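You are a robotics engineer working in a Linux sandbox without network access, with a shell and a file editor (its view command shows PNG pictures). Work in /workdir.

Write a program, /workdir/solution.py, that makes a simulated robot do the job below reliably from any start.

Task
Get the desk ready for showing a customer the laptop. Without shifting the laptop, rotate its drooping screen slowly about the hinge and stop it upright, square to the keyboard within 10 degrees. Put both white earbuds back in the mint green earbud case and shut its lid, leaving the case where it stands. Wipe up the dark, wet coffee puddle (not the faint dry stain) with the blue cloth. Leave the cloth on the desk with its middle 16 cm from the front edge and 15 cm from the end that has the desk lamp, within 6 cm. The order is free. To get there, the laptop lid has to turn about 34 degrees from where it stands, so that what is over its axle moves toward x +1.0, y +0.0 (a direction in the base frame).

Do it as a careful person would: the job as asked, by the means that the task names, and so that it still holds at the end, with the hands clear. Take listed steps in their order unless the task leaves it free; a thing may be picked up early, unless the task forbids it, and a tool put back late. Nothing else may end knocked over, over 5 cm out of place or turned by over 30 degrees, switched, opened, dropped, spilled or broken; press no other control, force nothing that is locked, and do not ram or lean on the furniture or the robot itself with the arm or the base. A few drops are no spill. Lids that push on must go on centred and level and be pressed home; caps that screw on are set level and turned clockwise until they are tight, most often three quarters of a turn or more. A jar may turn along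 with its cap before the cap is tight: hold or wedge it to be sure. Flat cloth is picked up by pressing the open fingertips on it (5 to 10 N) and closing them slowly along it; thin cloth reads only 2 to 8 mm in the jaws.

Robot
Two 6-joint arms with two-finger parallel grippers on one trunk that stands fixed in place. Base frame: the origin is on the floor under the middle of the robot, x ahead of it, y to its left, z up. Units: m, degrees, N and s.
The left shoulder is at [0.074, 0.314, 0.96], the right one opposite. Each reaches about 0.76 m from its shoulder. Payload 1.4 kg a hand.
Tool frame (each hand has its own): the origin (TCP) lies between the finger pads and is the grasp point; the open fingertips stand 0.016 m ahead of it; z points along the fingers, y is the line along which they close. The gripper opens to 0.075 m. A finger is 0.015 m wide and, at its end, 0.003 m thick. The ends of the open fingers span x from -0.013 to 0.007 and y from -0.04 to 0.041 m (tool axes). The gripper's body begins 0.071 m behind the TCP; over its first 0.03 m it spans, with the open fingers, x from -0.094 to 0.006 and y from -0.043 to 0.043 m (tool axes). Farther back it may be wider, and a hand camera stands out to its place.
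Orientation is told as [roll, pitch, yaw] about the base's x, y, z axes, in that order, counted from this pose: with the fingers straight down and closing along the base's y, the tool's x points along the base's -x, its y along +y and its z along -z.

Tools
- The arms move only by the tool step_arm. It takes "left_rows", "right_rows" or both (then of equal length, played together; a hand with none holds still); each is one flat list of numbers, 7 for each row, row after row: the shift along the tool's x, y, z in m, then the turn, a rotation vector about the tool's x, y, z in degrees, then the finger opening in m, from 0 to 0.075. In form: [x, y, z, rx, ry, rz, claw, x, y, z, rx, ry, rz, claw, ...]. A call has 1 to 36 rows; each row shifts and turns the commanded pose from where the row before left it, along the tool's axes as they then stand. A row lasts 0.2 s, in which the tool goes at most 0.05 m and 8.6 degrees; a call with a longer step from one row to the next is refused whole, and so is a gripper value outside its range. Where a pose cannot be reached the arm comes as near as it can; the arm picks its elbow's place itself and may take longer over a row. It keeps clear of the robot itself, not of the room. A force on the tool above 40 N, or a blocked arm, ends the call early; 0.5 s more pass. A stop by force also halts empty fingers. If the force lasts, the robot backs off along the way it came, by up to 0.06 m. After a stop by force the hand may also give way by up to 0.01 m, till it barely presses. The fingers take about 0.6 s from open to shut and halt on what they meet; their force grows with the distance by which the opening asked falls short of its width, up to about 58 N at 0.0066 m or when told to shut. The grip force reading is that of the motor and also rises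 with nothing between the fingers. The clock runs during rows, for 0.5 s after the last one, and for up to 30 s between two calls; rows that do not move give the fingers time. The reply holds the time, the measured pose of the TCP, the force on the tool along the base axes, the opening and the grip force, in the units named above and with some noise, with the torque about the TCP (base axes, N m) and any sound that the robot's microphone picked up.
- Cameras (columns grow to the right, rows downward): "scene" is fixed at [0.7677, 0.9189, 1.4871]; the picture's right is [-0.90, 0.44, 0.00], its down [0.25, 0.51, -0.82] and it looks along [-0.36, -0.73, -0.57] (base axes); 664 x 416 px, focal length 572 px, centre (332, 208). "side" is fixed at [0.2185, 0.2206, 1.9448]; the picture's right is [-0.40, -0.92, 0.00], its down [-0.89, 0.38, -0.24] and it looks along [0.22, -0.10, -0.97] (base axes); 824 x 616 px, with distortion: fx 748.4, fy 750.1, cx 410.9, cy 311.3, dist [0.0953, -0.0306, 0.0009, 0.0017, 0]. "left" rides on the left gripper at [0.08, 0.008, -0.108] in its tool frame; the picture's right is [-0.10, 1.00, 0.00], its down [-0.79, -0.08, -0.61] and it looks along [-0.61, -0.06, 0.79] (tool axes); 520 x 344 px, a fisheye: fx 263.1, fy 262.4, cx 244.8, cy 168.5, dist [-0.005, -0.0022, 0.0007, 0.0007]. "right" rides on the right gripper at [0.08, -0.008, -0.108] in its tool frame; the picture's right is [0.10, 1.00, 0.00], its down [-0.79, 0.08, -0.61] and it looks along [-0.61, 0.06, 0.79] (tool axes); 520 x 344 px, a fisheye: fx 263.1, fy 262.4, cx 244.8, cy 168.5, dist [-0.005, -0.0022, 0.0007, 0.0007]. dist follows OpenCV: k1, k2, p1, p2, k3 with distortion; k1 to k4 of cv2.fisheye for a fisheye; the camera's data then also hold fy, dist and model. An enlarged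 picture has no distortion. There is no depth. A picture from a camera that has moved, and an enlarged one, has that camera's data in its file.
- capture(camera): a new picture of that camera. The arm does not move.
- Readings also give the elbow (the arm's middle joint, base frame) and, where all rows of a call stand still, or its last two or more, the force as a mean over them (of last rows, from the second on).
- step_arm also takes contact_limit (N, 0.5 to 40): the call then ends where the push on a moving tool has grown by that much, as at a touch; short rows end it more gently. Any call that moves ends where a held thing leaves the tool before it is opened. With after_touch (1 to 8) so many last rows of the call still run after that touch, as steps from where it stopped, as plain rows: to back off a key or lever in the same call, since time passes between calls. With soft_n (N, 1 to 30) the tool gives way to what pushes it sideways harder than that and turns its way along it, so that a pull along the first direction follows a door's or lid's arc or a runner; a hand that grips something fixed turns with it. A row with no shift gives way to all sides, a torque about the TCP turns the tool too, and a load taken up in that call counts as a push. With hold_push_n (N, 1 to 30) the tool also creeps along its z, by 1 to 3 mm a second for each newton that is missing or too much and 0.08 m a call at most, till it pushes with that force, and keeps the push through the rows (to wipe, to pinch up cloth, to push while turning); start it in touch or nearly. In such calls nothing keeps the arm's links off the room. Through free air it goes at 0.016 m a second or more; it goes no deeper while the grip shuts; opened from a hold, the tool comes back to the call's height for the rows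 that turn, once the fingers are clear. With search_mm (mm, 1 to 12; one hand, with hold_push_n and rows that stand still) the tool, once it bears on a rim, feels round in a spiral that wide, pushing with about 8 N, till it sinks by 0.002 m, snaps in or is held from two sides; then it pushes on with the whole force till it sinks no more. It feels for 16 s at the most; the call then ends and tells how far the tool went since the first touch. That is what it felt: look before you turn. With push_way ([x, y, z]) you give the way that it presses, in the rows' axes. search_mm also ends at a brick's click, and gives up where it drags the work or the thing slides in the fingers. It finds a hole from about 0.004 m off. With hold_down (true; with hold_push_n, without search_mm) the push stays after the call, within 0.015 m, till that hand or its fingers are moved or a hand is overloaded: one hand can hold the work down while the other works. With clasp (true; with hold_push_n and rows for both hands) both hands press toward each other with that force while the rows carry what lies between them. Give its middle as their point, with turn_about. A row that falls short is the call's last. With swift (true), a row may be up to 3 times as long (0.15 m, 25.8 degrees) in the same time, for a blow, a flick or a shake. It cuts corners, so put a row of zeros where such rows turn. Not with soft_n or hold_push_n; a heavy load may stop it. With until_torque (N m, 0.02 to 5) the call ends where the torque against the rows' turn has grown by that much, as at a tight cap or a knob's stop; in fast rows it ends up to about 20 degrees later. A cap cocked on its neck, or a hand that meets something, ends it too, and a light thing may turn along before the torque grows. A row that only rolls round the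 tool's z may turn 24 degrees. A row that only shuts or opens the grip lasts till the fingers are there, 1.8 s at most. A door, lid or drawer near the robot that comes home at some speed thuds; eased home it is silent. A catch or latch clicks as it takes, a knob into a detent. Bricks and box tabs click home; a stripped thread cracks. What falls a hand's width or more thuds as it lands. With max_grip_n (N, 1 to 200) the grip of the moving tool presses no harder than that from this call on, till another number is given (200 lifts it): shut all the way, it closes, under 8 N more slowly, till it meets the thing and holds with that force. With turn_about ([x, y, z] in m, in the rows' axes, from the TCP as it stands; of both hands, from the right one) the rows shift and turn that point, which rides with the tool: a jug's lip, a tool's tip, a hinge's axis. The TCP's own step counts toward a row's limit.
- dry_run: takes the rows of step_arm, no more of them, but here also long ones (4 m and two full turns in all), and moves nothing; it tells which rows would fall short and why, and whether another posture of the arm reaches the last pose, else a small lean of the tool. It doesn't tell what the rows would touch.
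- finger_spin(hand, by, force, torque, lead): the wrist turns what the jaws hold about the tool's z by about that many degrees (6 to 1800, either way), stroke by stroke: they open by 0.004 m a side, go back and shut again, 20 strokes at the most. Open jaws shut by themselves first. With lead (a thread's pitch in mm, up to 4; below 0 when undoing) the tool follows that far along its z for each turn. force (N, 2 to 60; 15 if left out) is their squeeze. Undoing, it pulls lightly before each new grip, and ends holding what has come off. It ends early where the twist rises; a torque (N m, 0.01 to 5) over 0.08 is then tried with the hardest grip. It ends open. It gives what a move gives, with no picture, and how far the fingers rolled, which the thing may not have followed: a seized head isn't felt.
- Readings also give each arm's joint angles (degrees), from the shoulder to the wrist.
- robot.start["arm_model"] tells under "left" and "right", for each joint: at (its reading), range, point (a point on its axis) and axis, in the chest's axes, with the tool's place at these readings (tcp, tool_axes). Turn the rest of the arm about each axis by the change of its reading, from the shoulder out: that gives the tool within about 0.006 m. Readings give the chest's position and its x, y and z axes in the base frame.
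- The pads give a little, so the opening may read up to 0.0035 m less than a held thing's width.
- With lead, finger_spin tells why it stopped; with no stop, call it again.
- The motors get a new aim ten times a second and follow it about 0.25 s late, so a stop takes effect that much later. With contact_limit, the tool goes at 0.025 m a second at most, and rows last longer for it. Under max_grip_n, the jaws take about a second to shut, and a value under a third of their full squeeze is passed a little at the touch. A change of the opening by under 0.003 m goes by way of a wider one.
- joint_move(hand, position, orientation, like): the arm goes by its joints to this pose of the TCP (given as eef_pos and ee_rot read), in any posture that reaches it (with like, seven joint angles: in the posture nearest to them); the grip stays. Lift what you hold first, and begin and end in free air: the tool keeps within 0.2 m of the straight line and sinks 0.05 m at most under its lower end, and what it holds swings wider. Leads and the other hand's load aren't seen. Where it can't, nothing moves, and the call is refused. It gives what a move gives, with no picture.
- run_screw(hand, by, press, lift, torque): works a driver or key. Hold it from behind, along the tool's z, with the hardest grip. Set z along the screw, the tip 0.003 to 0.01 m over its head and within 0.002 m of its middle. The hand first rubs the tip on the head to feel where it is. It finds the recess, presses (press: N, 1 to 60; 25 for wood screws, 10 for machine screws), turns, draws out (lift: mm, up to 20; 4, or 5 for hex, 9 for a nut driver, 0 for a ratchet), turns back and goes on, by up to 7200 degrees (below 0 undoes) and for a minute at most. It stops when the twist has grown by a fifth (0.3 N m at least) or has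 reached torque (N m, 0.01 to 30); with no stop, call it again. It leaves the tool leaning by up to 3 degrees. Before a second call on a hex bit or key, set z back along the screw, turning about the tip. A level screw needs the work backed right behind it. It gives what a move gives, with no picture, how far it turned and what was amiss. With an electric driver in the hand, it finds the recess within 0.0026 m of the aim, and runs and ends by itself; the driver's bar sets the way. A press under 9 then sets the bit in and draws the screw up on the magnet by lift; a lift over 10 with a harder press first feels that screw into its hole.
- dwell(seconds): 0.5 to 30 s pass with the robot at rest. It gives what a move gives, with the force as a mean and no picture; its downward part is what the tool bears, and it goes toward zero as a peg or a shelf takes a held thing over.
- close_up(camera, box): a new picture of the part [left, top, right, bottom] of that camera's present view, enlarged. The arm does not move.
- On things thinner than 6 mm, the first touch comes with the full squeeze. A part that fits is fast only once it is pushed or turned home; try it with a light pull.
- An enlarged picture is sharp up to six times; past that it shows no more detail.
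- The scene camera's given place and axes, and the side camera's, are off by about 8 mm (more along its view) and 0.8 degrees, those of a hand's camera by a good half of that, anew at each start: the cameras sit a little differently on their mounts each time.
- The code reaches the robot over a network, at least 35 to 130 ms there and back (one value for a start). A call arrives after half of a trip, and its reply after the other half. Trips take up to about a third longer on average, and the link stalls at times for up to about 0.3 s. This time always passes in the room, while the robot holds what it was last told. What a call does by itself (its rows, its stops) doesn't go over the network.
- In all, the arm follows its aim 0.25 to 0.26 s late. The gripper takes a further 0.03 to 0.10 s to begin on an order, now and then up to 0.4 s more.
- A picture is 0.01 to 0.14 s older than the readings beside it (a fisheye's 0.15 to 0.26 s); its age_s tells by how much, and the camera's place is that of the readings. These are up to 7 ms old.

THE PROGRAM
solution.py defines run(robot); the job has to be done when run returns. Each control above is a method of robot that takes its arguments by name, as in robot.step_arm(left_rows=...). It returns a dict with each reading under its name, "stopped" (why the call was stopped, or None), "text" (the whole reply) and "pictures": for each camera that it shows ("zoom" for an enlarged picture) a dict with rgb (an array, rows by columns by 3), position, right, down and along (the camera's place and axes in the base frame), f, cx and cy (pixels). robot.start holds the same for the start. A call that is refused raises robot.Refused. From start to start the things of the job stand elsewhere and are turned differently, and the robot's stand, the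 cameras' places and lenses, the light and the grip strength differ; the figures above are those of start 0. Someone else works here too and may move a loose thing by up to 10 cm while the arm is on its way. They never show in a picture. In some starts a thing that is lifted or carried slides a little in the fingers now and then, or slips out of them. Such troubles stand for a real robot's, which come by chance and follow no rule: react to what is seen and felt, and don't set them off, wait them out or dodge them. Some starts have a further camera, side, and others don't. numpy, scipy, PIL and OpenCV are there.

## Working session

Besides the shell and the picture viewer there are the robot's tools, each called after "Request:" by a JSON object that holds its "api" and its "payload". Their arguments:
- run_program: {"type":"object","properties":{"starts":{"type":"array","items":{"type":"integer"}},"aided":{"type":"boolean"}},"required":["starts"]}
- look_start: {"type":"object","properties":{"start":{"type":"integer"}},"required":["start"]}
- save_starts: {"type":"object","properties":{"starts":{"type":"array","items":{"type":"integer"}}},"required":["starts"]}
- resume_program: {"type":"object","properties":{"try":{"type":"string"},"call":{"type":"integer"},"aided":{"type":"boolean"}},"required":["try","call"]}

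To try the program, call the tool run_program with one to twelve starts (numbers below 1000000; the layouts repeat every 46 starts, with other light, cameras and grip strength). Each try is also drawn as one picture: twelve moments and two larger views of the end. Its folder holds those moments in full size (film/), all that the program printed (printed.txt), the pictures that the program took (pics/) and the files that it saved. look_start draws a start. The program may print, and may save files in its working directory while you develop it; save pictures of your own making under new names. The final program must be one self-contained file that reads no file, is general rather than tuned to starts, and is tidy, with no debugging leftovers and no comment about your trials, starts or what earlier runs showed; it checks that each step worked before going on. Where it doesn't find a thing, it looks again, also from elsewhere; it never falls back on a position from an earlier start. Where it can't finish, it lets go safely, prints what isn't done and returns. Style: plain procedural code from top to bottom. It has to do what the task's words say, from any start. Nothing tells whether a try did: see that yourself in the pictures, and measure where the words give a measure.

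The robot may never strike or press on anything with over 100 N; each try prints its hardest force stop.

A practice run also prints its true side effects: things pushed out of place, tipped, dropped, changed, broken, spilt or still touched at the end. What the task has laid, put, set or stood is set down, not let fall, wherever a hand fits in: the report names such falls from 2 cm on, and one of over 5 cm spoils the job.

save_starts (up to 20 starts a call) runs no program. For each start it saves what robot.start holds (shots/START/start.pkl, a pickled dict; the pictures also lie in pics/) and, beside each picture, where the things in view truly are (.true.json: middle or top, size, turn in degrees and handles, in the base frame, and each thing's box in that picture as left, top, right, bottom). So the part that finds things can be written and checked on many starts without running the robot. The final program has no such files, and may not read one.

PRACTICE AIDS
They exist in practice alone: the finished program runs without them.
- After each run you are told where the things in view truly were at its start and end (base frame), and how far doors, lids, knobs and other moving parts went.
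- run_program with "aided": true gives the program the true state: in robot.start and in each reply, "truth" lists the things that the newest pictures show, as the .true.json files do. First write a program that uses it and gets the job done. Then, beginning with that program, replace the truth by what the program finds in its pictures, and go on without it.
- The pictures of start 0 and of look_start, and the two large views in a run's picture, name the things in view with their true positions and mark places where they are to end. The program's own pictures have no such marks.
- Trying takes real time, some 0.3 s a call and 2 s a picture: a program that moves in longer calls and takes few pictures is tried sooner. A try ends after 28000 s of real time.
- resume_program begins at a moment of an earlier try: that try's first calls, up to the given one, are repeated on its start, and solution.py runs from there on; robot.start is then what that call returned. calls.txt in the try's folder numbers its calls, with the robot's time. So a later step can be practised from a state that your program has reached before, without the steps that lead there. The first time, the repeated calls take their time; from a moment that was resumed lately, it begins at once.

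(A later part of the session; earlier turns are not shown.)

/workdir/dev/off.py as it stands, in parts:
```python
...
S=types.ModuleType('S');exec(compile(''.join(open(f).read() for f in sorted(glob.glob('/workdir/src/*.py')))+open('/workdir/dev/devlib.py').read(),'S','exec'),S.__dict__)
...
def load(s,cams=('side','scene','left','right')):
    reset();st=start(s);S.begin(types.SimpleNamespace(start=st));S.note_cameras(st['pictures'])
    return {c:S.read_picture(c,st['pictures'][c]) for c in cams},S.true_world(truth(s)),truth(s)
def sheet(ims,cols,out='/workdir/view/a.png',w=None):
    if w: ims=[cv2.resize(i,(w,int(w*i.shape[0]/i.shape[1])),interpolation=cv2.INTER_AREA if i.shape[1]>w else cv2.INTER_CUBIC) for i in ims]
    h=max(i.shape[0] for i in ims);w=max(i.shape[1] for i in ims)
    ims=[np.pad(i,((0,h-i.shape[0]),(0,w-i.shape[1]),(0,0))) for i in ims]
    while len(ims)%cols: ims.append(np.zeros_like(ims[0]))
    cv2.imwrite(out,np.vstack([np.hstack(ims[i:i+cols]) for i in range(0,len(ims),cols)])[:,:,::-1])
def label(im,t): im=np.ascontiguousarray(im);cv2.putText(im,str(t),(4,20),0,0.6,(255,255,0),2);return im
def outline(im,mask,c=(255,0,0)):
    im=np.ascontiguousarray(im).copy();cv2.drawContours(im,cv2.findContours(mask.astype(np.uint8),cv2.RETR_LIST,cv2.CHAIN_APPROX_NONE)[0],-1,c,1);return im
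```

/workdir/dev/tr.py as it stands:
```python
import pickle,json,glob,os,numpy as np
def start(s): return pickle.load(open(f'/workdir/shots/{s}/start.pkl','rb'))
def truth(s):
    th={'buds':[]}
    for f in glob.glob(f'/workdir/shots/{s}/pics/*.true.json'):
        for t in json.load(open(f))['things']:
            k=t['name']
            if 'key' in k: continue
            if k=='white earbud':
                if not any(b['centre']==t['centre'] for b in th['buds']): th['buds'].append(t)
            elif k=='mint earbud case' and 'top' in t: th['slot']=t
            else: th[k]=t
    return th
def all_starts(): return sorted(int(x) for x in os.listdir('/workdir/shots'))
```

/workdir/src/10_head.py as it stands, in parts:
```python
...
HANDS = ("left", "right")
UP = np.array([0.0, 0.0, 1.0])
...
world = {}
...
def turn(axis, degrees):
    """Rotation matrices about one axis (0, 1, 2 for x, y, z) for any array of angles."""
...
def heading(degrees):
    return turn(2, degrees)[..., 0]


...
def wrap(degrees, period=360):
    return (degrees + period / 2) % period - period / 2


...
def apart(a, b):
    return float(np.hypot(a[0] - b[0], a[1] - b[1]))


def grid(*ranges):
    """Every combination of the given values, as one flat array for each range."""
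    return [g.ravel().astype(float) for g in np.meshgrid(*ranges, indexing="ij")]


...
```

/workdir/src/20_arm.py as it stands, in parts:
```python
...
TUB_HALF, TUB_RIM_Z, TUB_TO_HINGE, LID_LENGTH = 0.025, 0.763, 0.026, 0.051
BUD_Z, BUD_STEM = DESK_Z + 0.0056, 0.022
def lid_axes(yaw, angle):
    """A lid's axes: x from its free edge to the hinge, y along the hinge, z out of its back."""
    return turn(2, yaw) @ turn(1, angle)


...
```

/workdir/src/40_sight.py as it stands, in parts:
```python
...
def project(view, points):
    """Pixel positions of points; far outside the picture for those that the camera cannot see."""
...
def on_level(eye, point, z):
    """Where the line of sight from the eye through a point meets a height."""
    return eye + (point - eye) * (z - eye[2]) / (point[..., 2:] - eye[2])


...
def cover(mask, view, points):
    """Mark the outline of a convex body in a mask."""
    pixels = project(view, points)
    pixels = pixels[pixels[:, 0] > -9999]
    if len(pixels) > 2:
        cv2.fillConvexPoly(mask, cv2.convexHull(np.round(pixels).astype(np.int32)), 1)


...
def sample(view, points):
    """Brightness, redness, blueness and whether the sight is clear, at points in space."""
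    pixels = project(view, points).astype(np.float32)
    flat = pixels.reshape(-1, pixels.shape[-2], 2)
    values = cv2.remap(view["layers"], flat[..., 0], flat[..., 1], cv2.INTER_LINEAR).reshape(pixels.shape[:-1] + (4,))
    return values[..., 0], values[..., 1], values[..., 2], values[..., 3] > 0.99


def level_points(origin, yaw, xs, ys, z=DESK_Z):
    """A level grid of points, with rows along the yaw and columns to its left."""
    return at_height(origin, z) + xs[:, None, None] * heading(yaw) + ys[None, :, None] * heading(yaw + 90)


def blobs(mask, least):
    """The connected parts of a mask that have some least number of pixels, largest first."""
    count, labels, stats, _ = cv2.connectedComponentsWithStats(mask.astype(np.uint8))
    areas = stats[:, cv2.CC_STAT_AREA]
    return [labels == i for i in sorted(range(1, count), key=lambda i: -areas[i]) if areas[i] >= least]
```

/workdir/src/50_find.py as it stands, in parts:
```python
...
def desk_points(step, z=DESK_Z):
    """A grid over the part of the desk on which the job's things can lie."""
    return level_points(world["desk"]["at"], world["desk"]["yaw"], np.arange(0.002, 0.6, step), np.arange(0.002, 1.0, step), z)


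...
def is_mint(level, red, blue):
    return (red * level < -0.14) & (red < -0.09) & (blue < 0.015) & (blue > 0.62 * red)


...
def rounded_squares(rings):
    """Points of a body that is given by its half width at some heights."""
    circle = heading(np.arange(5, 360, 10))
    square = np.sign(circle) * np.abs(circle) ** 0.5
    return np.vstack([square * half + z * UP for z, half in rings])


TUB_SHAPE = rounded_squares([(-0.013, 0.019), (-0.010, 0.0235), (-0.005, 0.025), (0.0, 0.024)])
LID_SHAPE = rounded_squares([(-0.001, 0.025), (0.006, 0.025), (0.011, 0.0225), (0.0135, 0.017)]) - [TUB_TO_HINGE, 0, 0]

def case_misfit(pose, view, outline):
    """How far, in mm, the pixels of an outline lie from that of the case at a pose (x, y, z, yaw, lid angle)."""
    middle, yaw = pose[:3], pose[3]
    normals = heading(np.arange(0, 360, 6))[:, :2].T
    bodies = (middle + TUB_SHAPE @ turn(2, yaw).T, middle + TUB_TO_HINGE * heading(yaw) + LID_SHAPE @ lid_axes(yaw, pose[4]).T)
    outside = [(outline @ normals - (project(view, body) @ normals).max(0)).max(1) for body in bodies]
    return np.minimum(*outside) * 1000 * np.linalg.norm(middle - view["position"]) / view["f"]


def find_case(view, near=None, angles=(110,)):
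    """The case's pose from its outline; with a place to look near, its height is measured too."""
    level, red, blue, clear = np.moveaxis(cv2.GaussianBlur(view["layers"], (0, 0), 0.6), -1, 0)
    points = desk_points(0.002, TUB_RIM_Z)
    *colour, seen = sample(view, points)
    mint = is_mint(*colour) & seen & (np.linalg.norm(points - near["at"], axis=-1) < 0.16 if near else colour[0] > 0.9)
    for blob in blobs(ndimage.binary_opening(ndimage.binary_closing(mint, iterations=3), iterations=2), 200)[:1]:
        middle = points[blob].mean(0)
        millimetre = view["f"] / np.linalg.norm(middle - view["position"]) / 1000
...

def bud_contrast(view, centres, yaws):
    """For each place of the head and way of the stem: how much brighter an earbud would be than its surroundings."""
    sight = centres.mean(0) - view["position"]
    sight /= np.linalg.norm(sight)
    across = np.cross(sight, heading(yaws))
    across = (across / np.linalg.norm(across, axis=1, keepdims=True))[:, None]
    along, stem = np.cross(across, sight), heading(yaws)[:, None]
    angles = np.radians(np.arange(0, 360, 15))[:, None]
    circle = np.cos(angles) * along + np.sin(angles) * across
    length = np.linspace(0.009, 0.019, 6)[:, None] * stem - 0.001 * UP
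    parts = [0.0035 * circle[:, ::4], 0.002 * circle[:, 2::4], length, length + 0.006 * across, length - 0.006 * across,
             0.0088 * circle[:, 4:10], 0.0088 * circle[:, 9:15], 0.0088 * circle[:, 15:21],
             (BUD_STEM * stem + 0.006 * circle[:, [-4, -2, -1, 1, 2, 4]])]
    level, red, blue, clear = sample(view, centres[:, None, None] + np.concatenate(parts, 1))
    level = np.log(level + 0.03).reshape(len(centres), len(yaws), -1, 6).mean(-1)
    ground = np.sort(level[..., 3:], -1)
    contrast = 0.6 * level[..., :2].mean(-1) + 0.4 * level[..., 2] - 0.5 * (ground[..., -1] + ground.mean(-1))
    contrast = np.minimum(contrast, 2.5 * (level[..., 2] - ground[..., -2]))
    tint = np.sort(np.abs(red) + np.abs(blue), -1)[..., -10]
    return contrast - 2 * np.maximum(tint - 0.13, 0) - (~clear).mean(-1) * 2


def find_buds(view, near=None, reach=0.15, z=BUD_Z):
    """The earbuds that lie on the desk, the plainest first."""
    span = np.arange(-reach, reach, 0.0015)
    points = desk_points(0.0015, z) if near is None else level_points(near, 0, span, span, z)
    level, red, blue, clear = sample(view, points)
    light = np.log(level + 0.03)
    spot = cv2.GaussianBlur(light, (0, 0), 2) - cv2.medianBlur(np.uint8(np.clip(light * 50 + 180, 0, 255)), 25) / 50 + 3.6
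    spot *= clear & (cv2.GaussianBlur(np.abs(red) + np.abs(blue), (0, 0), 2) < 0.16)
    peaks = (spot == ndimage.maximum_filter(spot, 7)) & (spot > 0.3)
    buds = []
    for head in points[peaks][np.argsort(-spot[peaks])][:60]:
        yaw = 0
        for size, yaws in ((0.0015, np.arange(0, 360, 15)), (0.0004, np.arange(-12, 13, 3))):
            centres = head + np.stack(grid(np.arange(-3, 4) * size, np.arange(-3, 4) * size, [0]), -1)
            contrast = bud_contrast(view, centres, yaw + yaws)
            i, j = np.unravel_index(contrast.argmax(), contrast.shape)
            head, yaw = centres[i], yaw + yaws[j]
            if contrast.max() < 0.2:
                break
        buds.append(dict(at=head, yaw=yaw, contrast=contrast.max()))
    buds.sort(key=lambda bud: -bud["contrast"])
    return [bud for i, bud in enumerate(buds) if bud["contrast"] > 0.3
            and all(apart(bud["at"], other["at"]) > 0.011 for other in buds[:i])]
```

View /workdir/view/a.png

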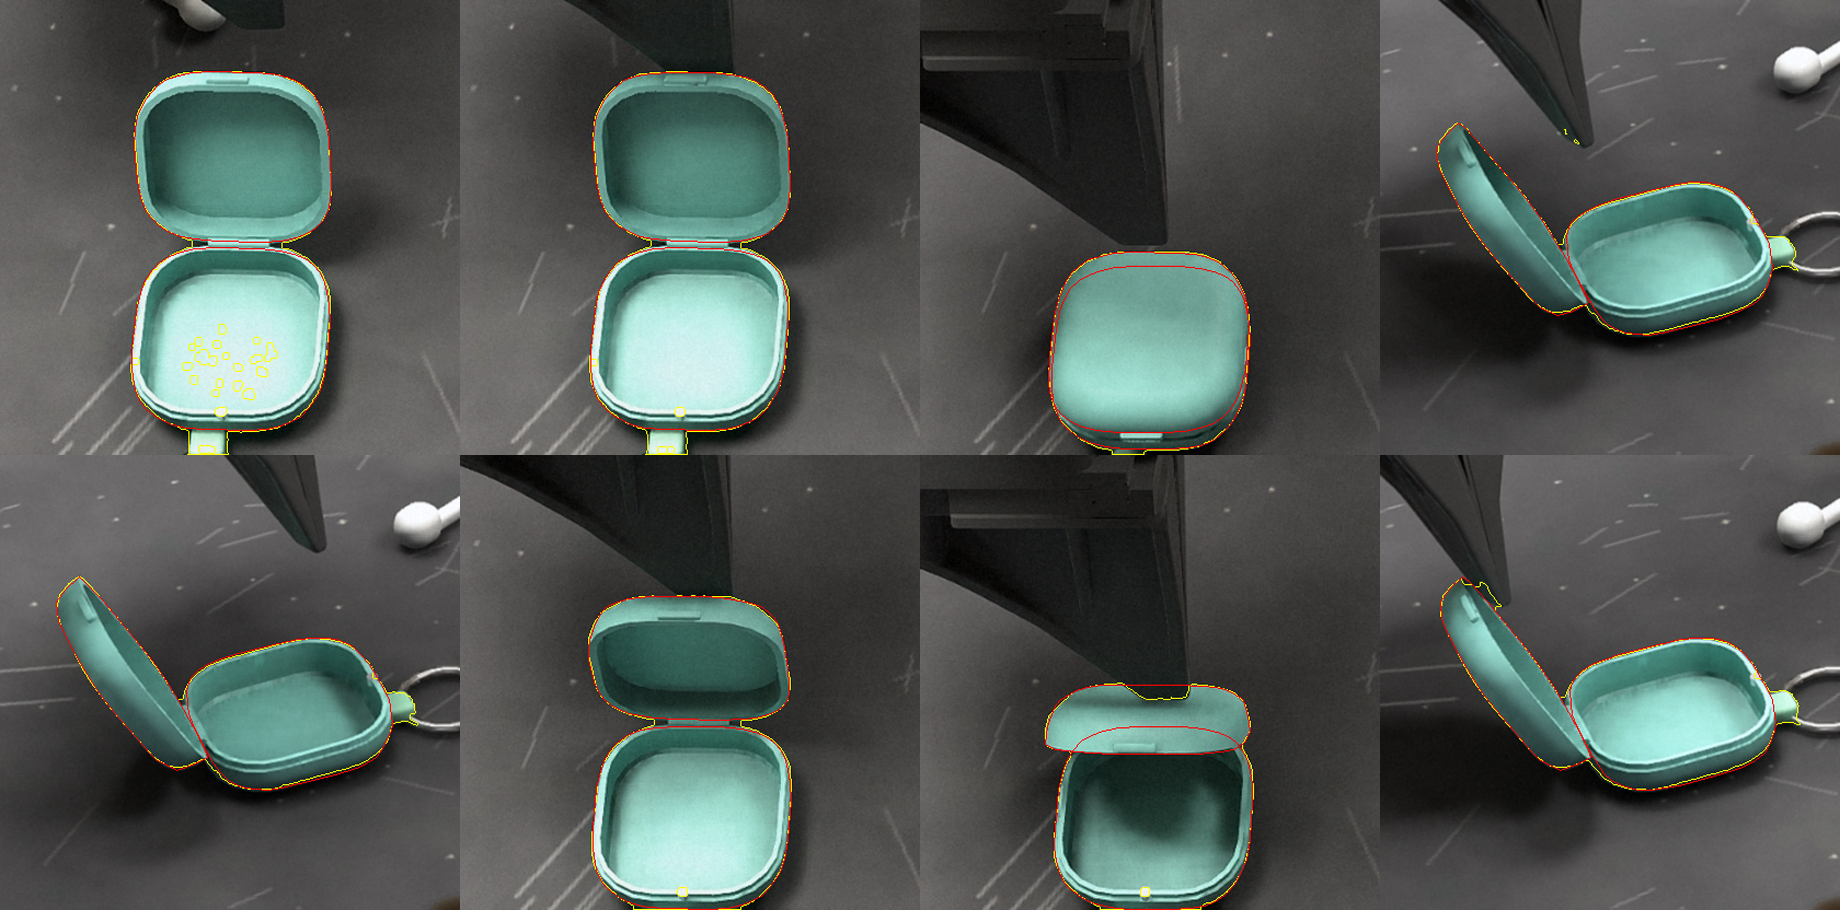

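```bash
cd /workdir && python3 - <<'E'
s=open('/workdir/src/50_find.py').read()
s=s.replace("np.abs(circle) ** 0.5","np.abs(circle) ** 0.6")
s=s.replace("[(-0.013, 0.019), (-0.010, 0.0235), (-0.005, 0.025), (0.0, 0.024)]","[(-0.013, 0.019), (-0.010, 0.0235), (-0.005, 0.025), (0.0, 0.025)]")
s=s.replace("[(-0.001, 0.025), (0.006, 0.025), (0.011, 0.0225), (0.0135, 0.017)]","[(0.0005, 0.025), (0.005, 0.0247), (0.009, 0.0235), (0.011, 0.02)]")
s=s.replace("return np.minimum(*outside) * 1000","return (np.minimum(*outside) - 0.6) * 1000")
a=s.index("    level = np.log(level + 0.03).reshape(len(centres)");b=s.index("def find_buds")
s=s[:a]+'''    level = np.log(level + 0.03).reshape(len(centres), len(yaws), -1, 6)
    dim, level = np.sort(level[..., 0, :], -1)[..., :2].mean(-1), level.mean(-1)
    ground = np.sort(level[..., 3:], -1)
    contrast = 0.2 * (dim + level[..., 0] + level[..., 1]) + 0.4 * level[..., 2] - 0.5 * (ground[..., -1] + ground.mean(-1))
    contrast = np.minimum(contrast, 2.5 * (np.minimum(level[..., 2], dim) - ground[..., -2]))
    tint = np.sort(np.abs(red) + np.abs(blue), -1)[..., -10]
    patchy = ground[..., -1] - ground[..., 0]
    return contrast - 2 * np.maximum(tint - 0.13, 0) - np.maximum(patchy - 0.3, 0) - 2 * (~clear).mean(-1)


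'''+s[b:]
s=s.replace("buds.append(dict(at=head, yaw=yaw, contrast=contrast.max()))","buds.append(dict(at=head, yaw=yaw, contrast=contrast.max(), level=sample(view, head[None])[0][0]))")
open('/workdir/src/50_find.py','w').write(s)
E
cat > dev/t4.py <<'E'
from off import *
cam=sys.argv[1];CA=[];TP=[];FP=[];miss=[];cm=[]
for s in all_starts():
    V,W,th=load(s);S.world['desk']=W['desk'];v=V[cam];o=W['desk']['at'];Rd=S.turn(2,W['desk']['yaw']);f=lambda p:((p-o)@Rd)[:2]
    if 'case' in sys.argv:
        k=S.find_case(v)
        if k is None: cm.append(s)
        else: CA.append((s,S.apart(k['at'],W['case']['at'])*1e3,abs(S.wrap(k['yaw']-W['case']['yaw'])),k['angle'],k['misfit']))
    if 'bud' in sys.argv:
        b=S.find_buds(v);got=set()
        for x in b:
            i=min((0,1),key=lambda i:S.apart(W['buds'][i]['at'],x['at']));t=W['buds'][i]
            if S.apart(t['at'],x['at'])<0.045 and i not in got and abs(S.wrap(t['yaw']-x['yaw']))<25: TP.append((s,x['contrast'],x['level']));got.add(i)
            else: FP.append((s,x['contrast'],x['level'],*f(x['at'])))
        miss+=[s]*(2-len(got))
np.set_printoptions(precision=2)
if CA: CA=np.array(CA);print(cam,'case missing',cm,'pct 50/100',np.percentile(CA[:,1:],[50,100],axis=0).ravel(),CA[CA[:,2]>10])
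if TP:
    TP=np.array(TP);FP=np.array(FP);print(cam,'bud miss',miss,'TP contrast',np.percentile(TP[:,1],[0,5,50]),'level',np.percentile(TP[:,2],[0,5,50]),'FP',len(FP),(FP[:,1]>0.45).sum())
    F=FP[FP[:,2]>1.5];print(len(F),*F[np.argsort(-F[:,1])[:10]])
E
cd dev; python3 t4.py scene case bud > /tmp/scene.txt & python3 t4.py side case bud; wait; cat /tmp/scene.txt
```

```text
side case missing [31, 37, 42, 44, 77777] pct 50/100 [  9.5    0.61 112.01   0.92  24.46   2.03 115.04   1.33] []
side bud miss [15, 15, 42, 99, 99, 145, 145] TP contrast [0.58 0.66 0.77] level [2.26 2.41 2.65] FP 421 298
386 [35.    0.86  2.41  0.52  0.1 ] [46.    0.85  2.75  0.37  0.97] [123456.        0.83      2.76      0.51      0.11] [42.    0.82  2.63  0.34  0.69] [35.    0.79  2.55  0.52  0.12] [77777.       0.77     2.64     0.34     0.69] [41.    0.75  2.54  0.34  0.7 ] [0.   0.74 2.68 0.5  0.11] [8.   0.73 2.42 0.52 0.09] [17.    0.72  2.61  0.39  0.98]
scene case missing [4, 9, 11, 14, 19, 23, 25, 28, 31, 36, 39, 41, 45, 145, 77777, 999999] pct 50/100 [ 15.49   1.32 112.09   1.09  44.29   5.3  171.72   1.55] []
scene bud miss [6, 11, 44, 99, 99] TP contrast [0.53 0.69 0.81] level [1.89 2.11 2.5 ] FP 462 267
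361 [12.    1.1   2.38  0.32  0.06] [21.    1.06  2.26  0.53  0.07] [35.    1.05  2.37  0.51  0.07] [0.   1.01 2.51 0.5  0.08] [35.    0.94  2.15  0.51  0.08] [1.   0.93 2.53 0.53 0.04] [12.    0.91  2.4   0.51  0.07] [999999.        0.91      2.13      0.53      0.09] [36.    0.89  2.35  0.48  0.09] [999999.        0.88      2.35      0.53      0.08]
```

```bash
cd /workdir && cat > dev/t6.py <<'E'
from off import *
ims=[]
def crop(v,p,t,half=0.04):
    sp=np.arange(-half,half,half/100);uv=S.project(v,S.level_points(p,0,sp,sp,p[2])).astype(np.float32)
    return label(cv2.remap(v['rgb'],uv[...,0],uv[...,1],cv2.INTER_CUBIC),t)
for s,cam in((35,'side'),(46,'side'),(42,'side'),(12,'scene')):
    V,W,th=load(s);S.world['desk']=W['desk'];v=V[cam]
    for x in S.find_buds(v)[:8]: ims.append(crop(v,x['at'],'%d %.2f'%(s,x['contrast'])))
while len(ims)%8: ims.append(ims[-1]*0)
for cam,ss in(('side',(31,37,42,44,77777)),('scene',(4,9,11,14,19,23,25,28,31,36,39))):
  for s in ss:
    V,W,th=load(s);v=V[cam];l,r,b,c=np.moveaxis(cv2.GaussianBlur(v['layers'],(0,0),0.6),-1,0);u=S.project(v,W['case']['at']).astype(int)
    sl=np.s_[max(u[1]-40,0):u[1]+40,max(u[0]-40,0):u[0]+40];up=lambda a:cv2.resize(a[sl].astype(np.uint8),(200,200),interpolation=cv2.INTER_NEAREST)
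    ims.append(label(outline(outline(up(v['rgb']),up(S.is_mint(l,r,b)),(255,255,0)),up(1-v['clear'])),s))
sheet(ims,8)
E
cd dev; python3 t6.py
```

```text
(no output)
```

View /workdir/view/a.png

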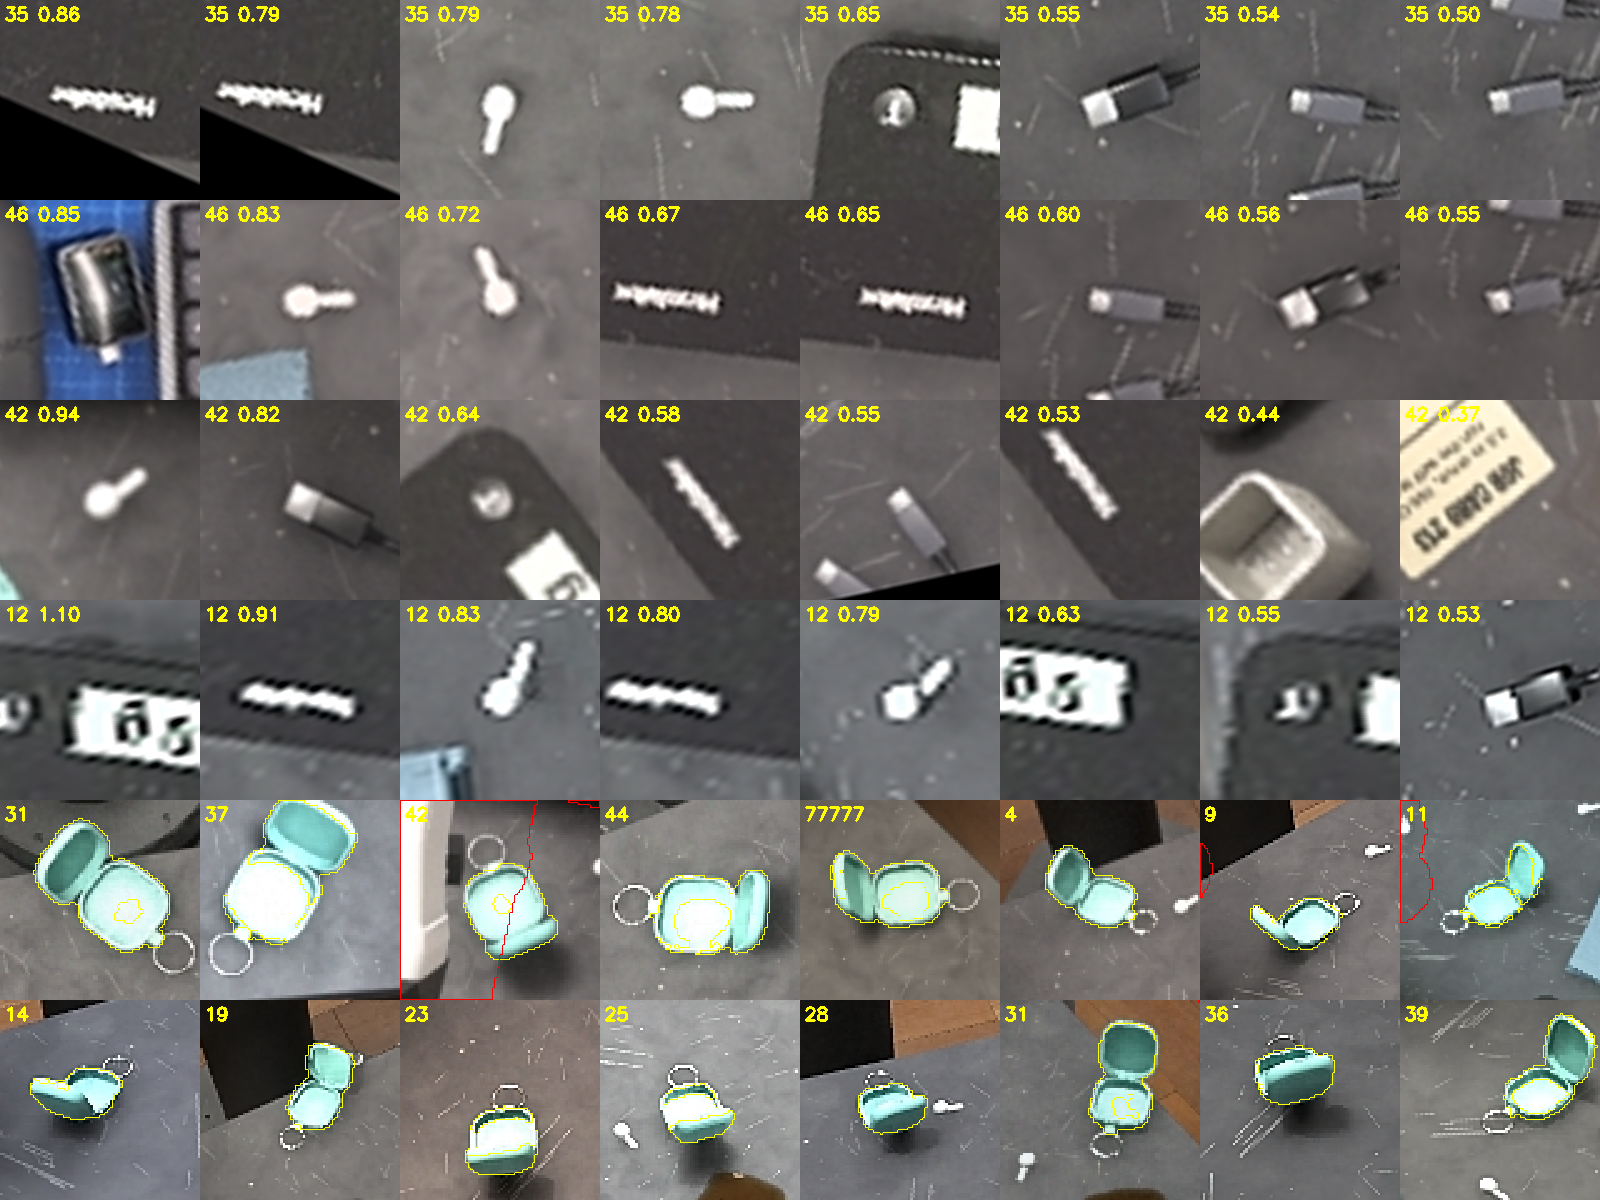

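```bash
cd /workdir && python3 - <<'E'
s=open('/workdir/src/50_find.py').read()
a=s.index("def find_case(");b=s.index("def bud_contrast")
s=s[:a]+'''def find_mint(view, near=None):
    """Where on the desk the largest mint green patch lies."""
    points = desk_points(0.002, TUB_RIM_Z) - 0.06 * heading(world["desk"]["yaw"])
    *colour, clear = sample(view, points)
    mint = is_mint(*colour) & clear & (colour[0] > 0.8 if near is None else np.linalg.norm(points - near, axis=-1) < 0.16)
    mint = ndimage.binary_opening(ndimage.binary_fill_holes(ndimage.binary_closing(mint, iterations=3)), iterations=2)
    return next((points[blob] for blob in blobs(mint, 150)), None)


def mint_outline(view, patch):
    """The pixels round the mint green patch that nothing hides, and their share of all its outline."""
    level, red, blue, _ = np.moveaxis(cv2.GaussianBlur(view["layers"], (0, 0), 0.6), -1, 0)
    millimetre = view["f"] / np.linalg.norm(patch.mean(0) - view["position"]) / 1000
    region, hull = np.zeros((2,) + level.shape, np.uint8)
    cover(region, view, np.vstack([patch + d for d in 0.012 * heading(np.arange(0, 360, 45))]))
    cover(hull, view, patch)
    mask = region * is_mint(level, red, blue) | hull * (view["rgb"][..., 1] > 235)
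    mask = cv2.morphologyEx(mask, cv2.MORPH_CLOSE, np.ones((int(2 * millimetre + 1) | 1,) * 2))
    contours = cv2.findContours(mask, cv2.RETR_EXTERNAL, cv2.CHAIN_APPROX_NONE)[0]
    outline = np.vstack([c[:, 0] for c in contours if cv2.contourArea(c) > 80 * millimetre ** 2] + [[(0, 0)]])
    clear = cv2.erode(view["clear"], np.ones((int(3 * millimetre + 2) | 1,) * 2), borderValue=0)[outline[:, 1], outline[:, 0]] > 0
    return outline[clear][::clear.sum() // 120 + 1], clear.mean()


def find_case(view, near=None, yaws=range(0, 360, 45), angles=(110,)):
    """The case's pose from its outline. A hand's camera also tells how high it lies for that hand."""
    patch = find_mint(view, near)
    if patch is None:
        return None
    outline, share = mint_outline(view, patch)
    if share < 0.5:
        return None
    fits, middle = [], patch.mean(0)
    hold = np.array([0, 0, 300 if view["camera"] in HANDS else 3000, 0, 0.15])
    for yaw, angle in itertools.product(yaws, angles):
        lid = middle + TUB_TO_HINGE * heading(yaw) + lid_axes(yaw, angle) @ LID_SHAPE.mean(0)
        guess = np.array([*(middle - 0.45 * (on_level(view["position"], lid, TUB_RIM_Z) - middle)), yaw, angle])
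        size = np.array([0.001, 0.001, 0.001, 2, 2])
        fit = least_squares(lambda d: np.append(case_misfit(guess + d * size, view, outline), hold * d * size),
                            np.zeros(5), loss="soft_l1", f_scale=0.6, max_nfev=30)
        fits.append((fit.cost, np.abs(fit.fun[:-5]).mean(), guess + fit.x * size))
    _, misfit, pose = min(fits, key=lambda fit: fit[0])
    return dict(at=pose[:3], yaw=pose[3], angle=pose[4], misfit=misfit, share=share) if misfit < 2.2 else None


'''+s[b:]
a=s.index("def find_buds")
s=s[:a]+'''def bud_likeness(view, head, yaw):
    """How well the picture round a place correlates with the shape of an earbud that lies there."""
    distance = np.linalg.norm(head - view["position"])
    sight, stem = (head - view["position"]) / distance, heading(yaw) * (BUD_STEM - 0.0025) - 0.001 * UP
    stem -= sight * (stem @ sight)
    length = np.linalg.norm(stem)
    a, b = grid(np.arange(-0.015, length + 0.012, 0.001), np.arange(-0.015, 0.0151, 0.001))
    outside = np.minimum(np.hypot(a, b) - 0.0058, np.hypot(a - np.clip(a, 0, length), b) - 0.0026)
    level, _, _, clear = sample(view, head + (a[:, None] * stem + b[:, None] * np.cross(sight, stem)) / length)
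    used = clear & (outside < 0.009)
    shape = np.tanh(-outside / (0.0006 + 0.5 * distance / view["f"]))
    trend = np.column_stack([np.ones_like(a), a, b])[used]
    both = np.column_stack([shape, np.log(level + 0.1)])[used]
    return np.corrcoef((both - trend @ np.linalg.lstsq(trend, both, rcond=None)[0]).T)[0, 1]


'''+s[a:]
s=s.replace("""        buds.append(dict(at=head, yaw=yaw, contrast=contrast.max(), level=sample(view, head[None])[0][0]))
    buds.sort(key=lambda bud: -bud["contrast"])
    return [bud for i, bud in enumerate(buds) if bud["contrast"] > 0.3
            and all(apart(bud["at"], other["at"]) > 0.011 for other in buds[:i])]""","""        if contrast.max() > 0.3:
            buds.append(dict(at=head, yaw=yaw, contrast=contrast.max(), likeness=bud_likeness(view, head, yaw)))
    buds.sort(key=lambda bud: -bud["likeness"])
    return [bud for i, bud in enumerate(buds) if bud["likeness"] > 0.6
            and all(apart(bud["at"], other["at"]) > 0.011 for other in buds[:i])]""")
open('/workdir/src/50_find.py','w').write(s)
s=open('/workdir/dev/t4.py').read()
s=s.replace("x['level']","x['likeness']").replace("F=FP[FP[:,2]>1.5];print(len(F),*F[np.argsort(-F[:,1])[:10]])","print(*FP[np.argsort(-FP[:,2])[:8]].round(2).tolist())")
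open('/workdir/dev/t4.py','w').write(s)
E
cd dev; time (python3 t4.py scene case bud > /tmp/scene.txt & python3 t4.py side case bud; wait; cat /tmp/scene.txt)
```

```text
side case missing [37, 42] pct 50/100 [  9.54   0.61 112.01   0.9   24.46   1.94 115.     1.16] []
side bud miss [15, 15, 42, 99, 99, 145, 145] TP contrast [0.58 0.66 0.77] level [0.88 0.93 0.96] FP 333 283
[47.0, 0.54, 0.87, 0.46, 0.68] [6.0, 0.55, 0.86, 0.47, 0.7] [29.0, 0.53, 0.85, 0.46, 0.71] [4.0, 0.46, 0.85, 0.47, 0.69] [29.0, 0.53, 0.85, 0.5, 0.71] [42.0, 0.82, 0.84, 0.34, 0.69] [4.0, 0.46, 0.84, 0.51, 0.69] [11.0, 0.57, 0.84, 0.45, 0.7]
scene case missing [11, 25] pct 50/100 [ 16.51   1.12 111.96   1.1   45.06  97.86 115.03   2.02] [[ 28.    11.3   97.86 109.69   1.71]]
scene bud miss [6, 11, 44, 99, 99] TP contrast [0.53 0.69 0.81] level [0.65 0.81 0.92] FP 258 186
[44.0, 0.87, 0.94, 0.2, 0.41] [0.0, 1.01, 0.89, 0.5, 0.08] [22.0, 0.51, 0.88, 0.47, 0.71] [99.0, 0.73, 0.88, 0.33, 0.71] [22.0, 0.52, 0.87, 0.51, 0.71] [34.0, 0.59, 0.87, 0.5, 0.72] [34.0, 0.64, 0.87, 0.46, 0.7] [34.0, 0.59, 0.87, 0.46, 0.72]
real	1m0.949s
user	1m56.795s
sys	0m0.536s
```

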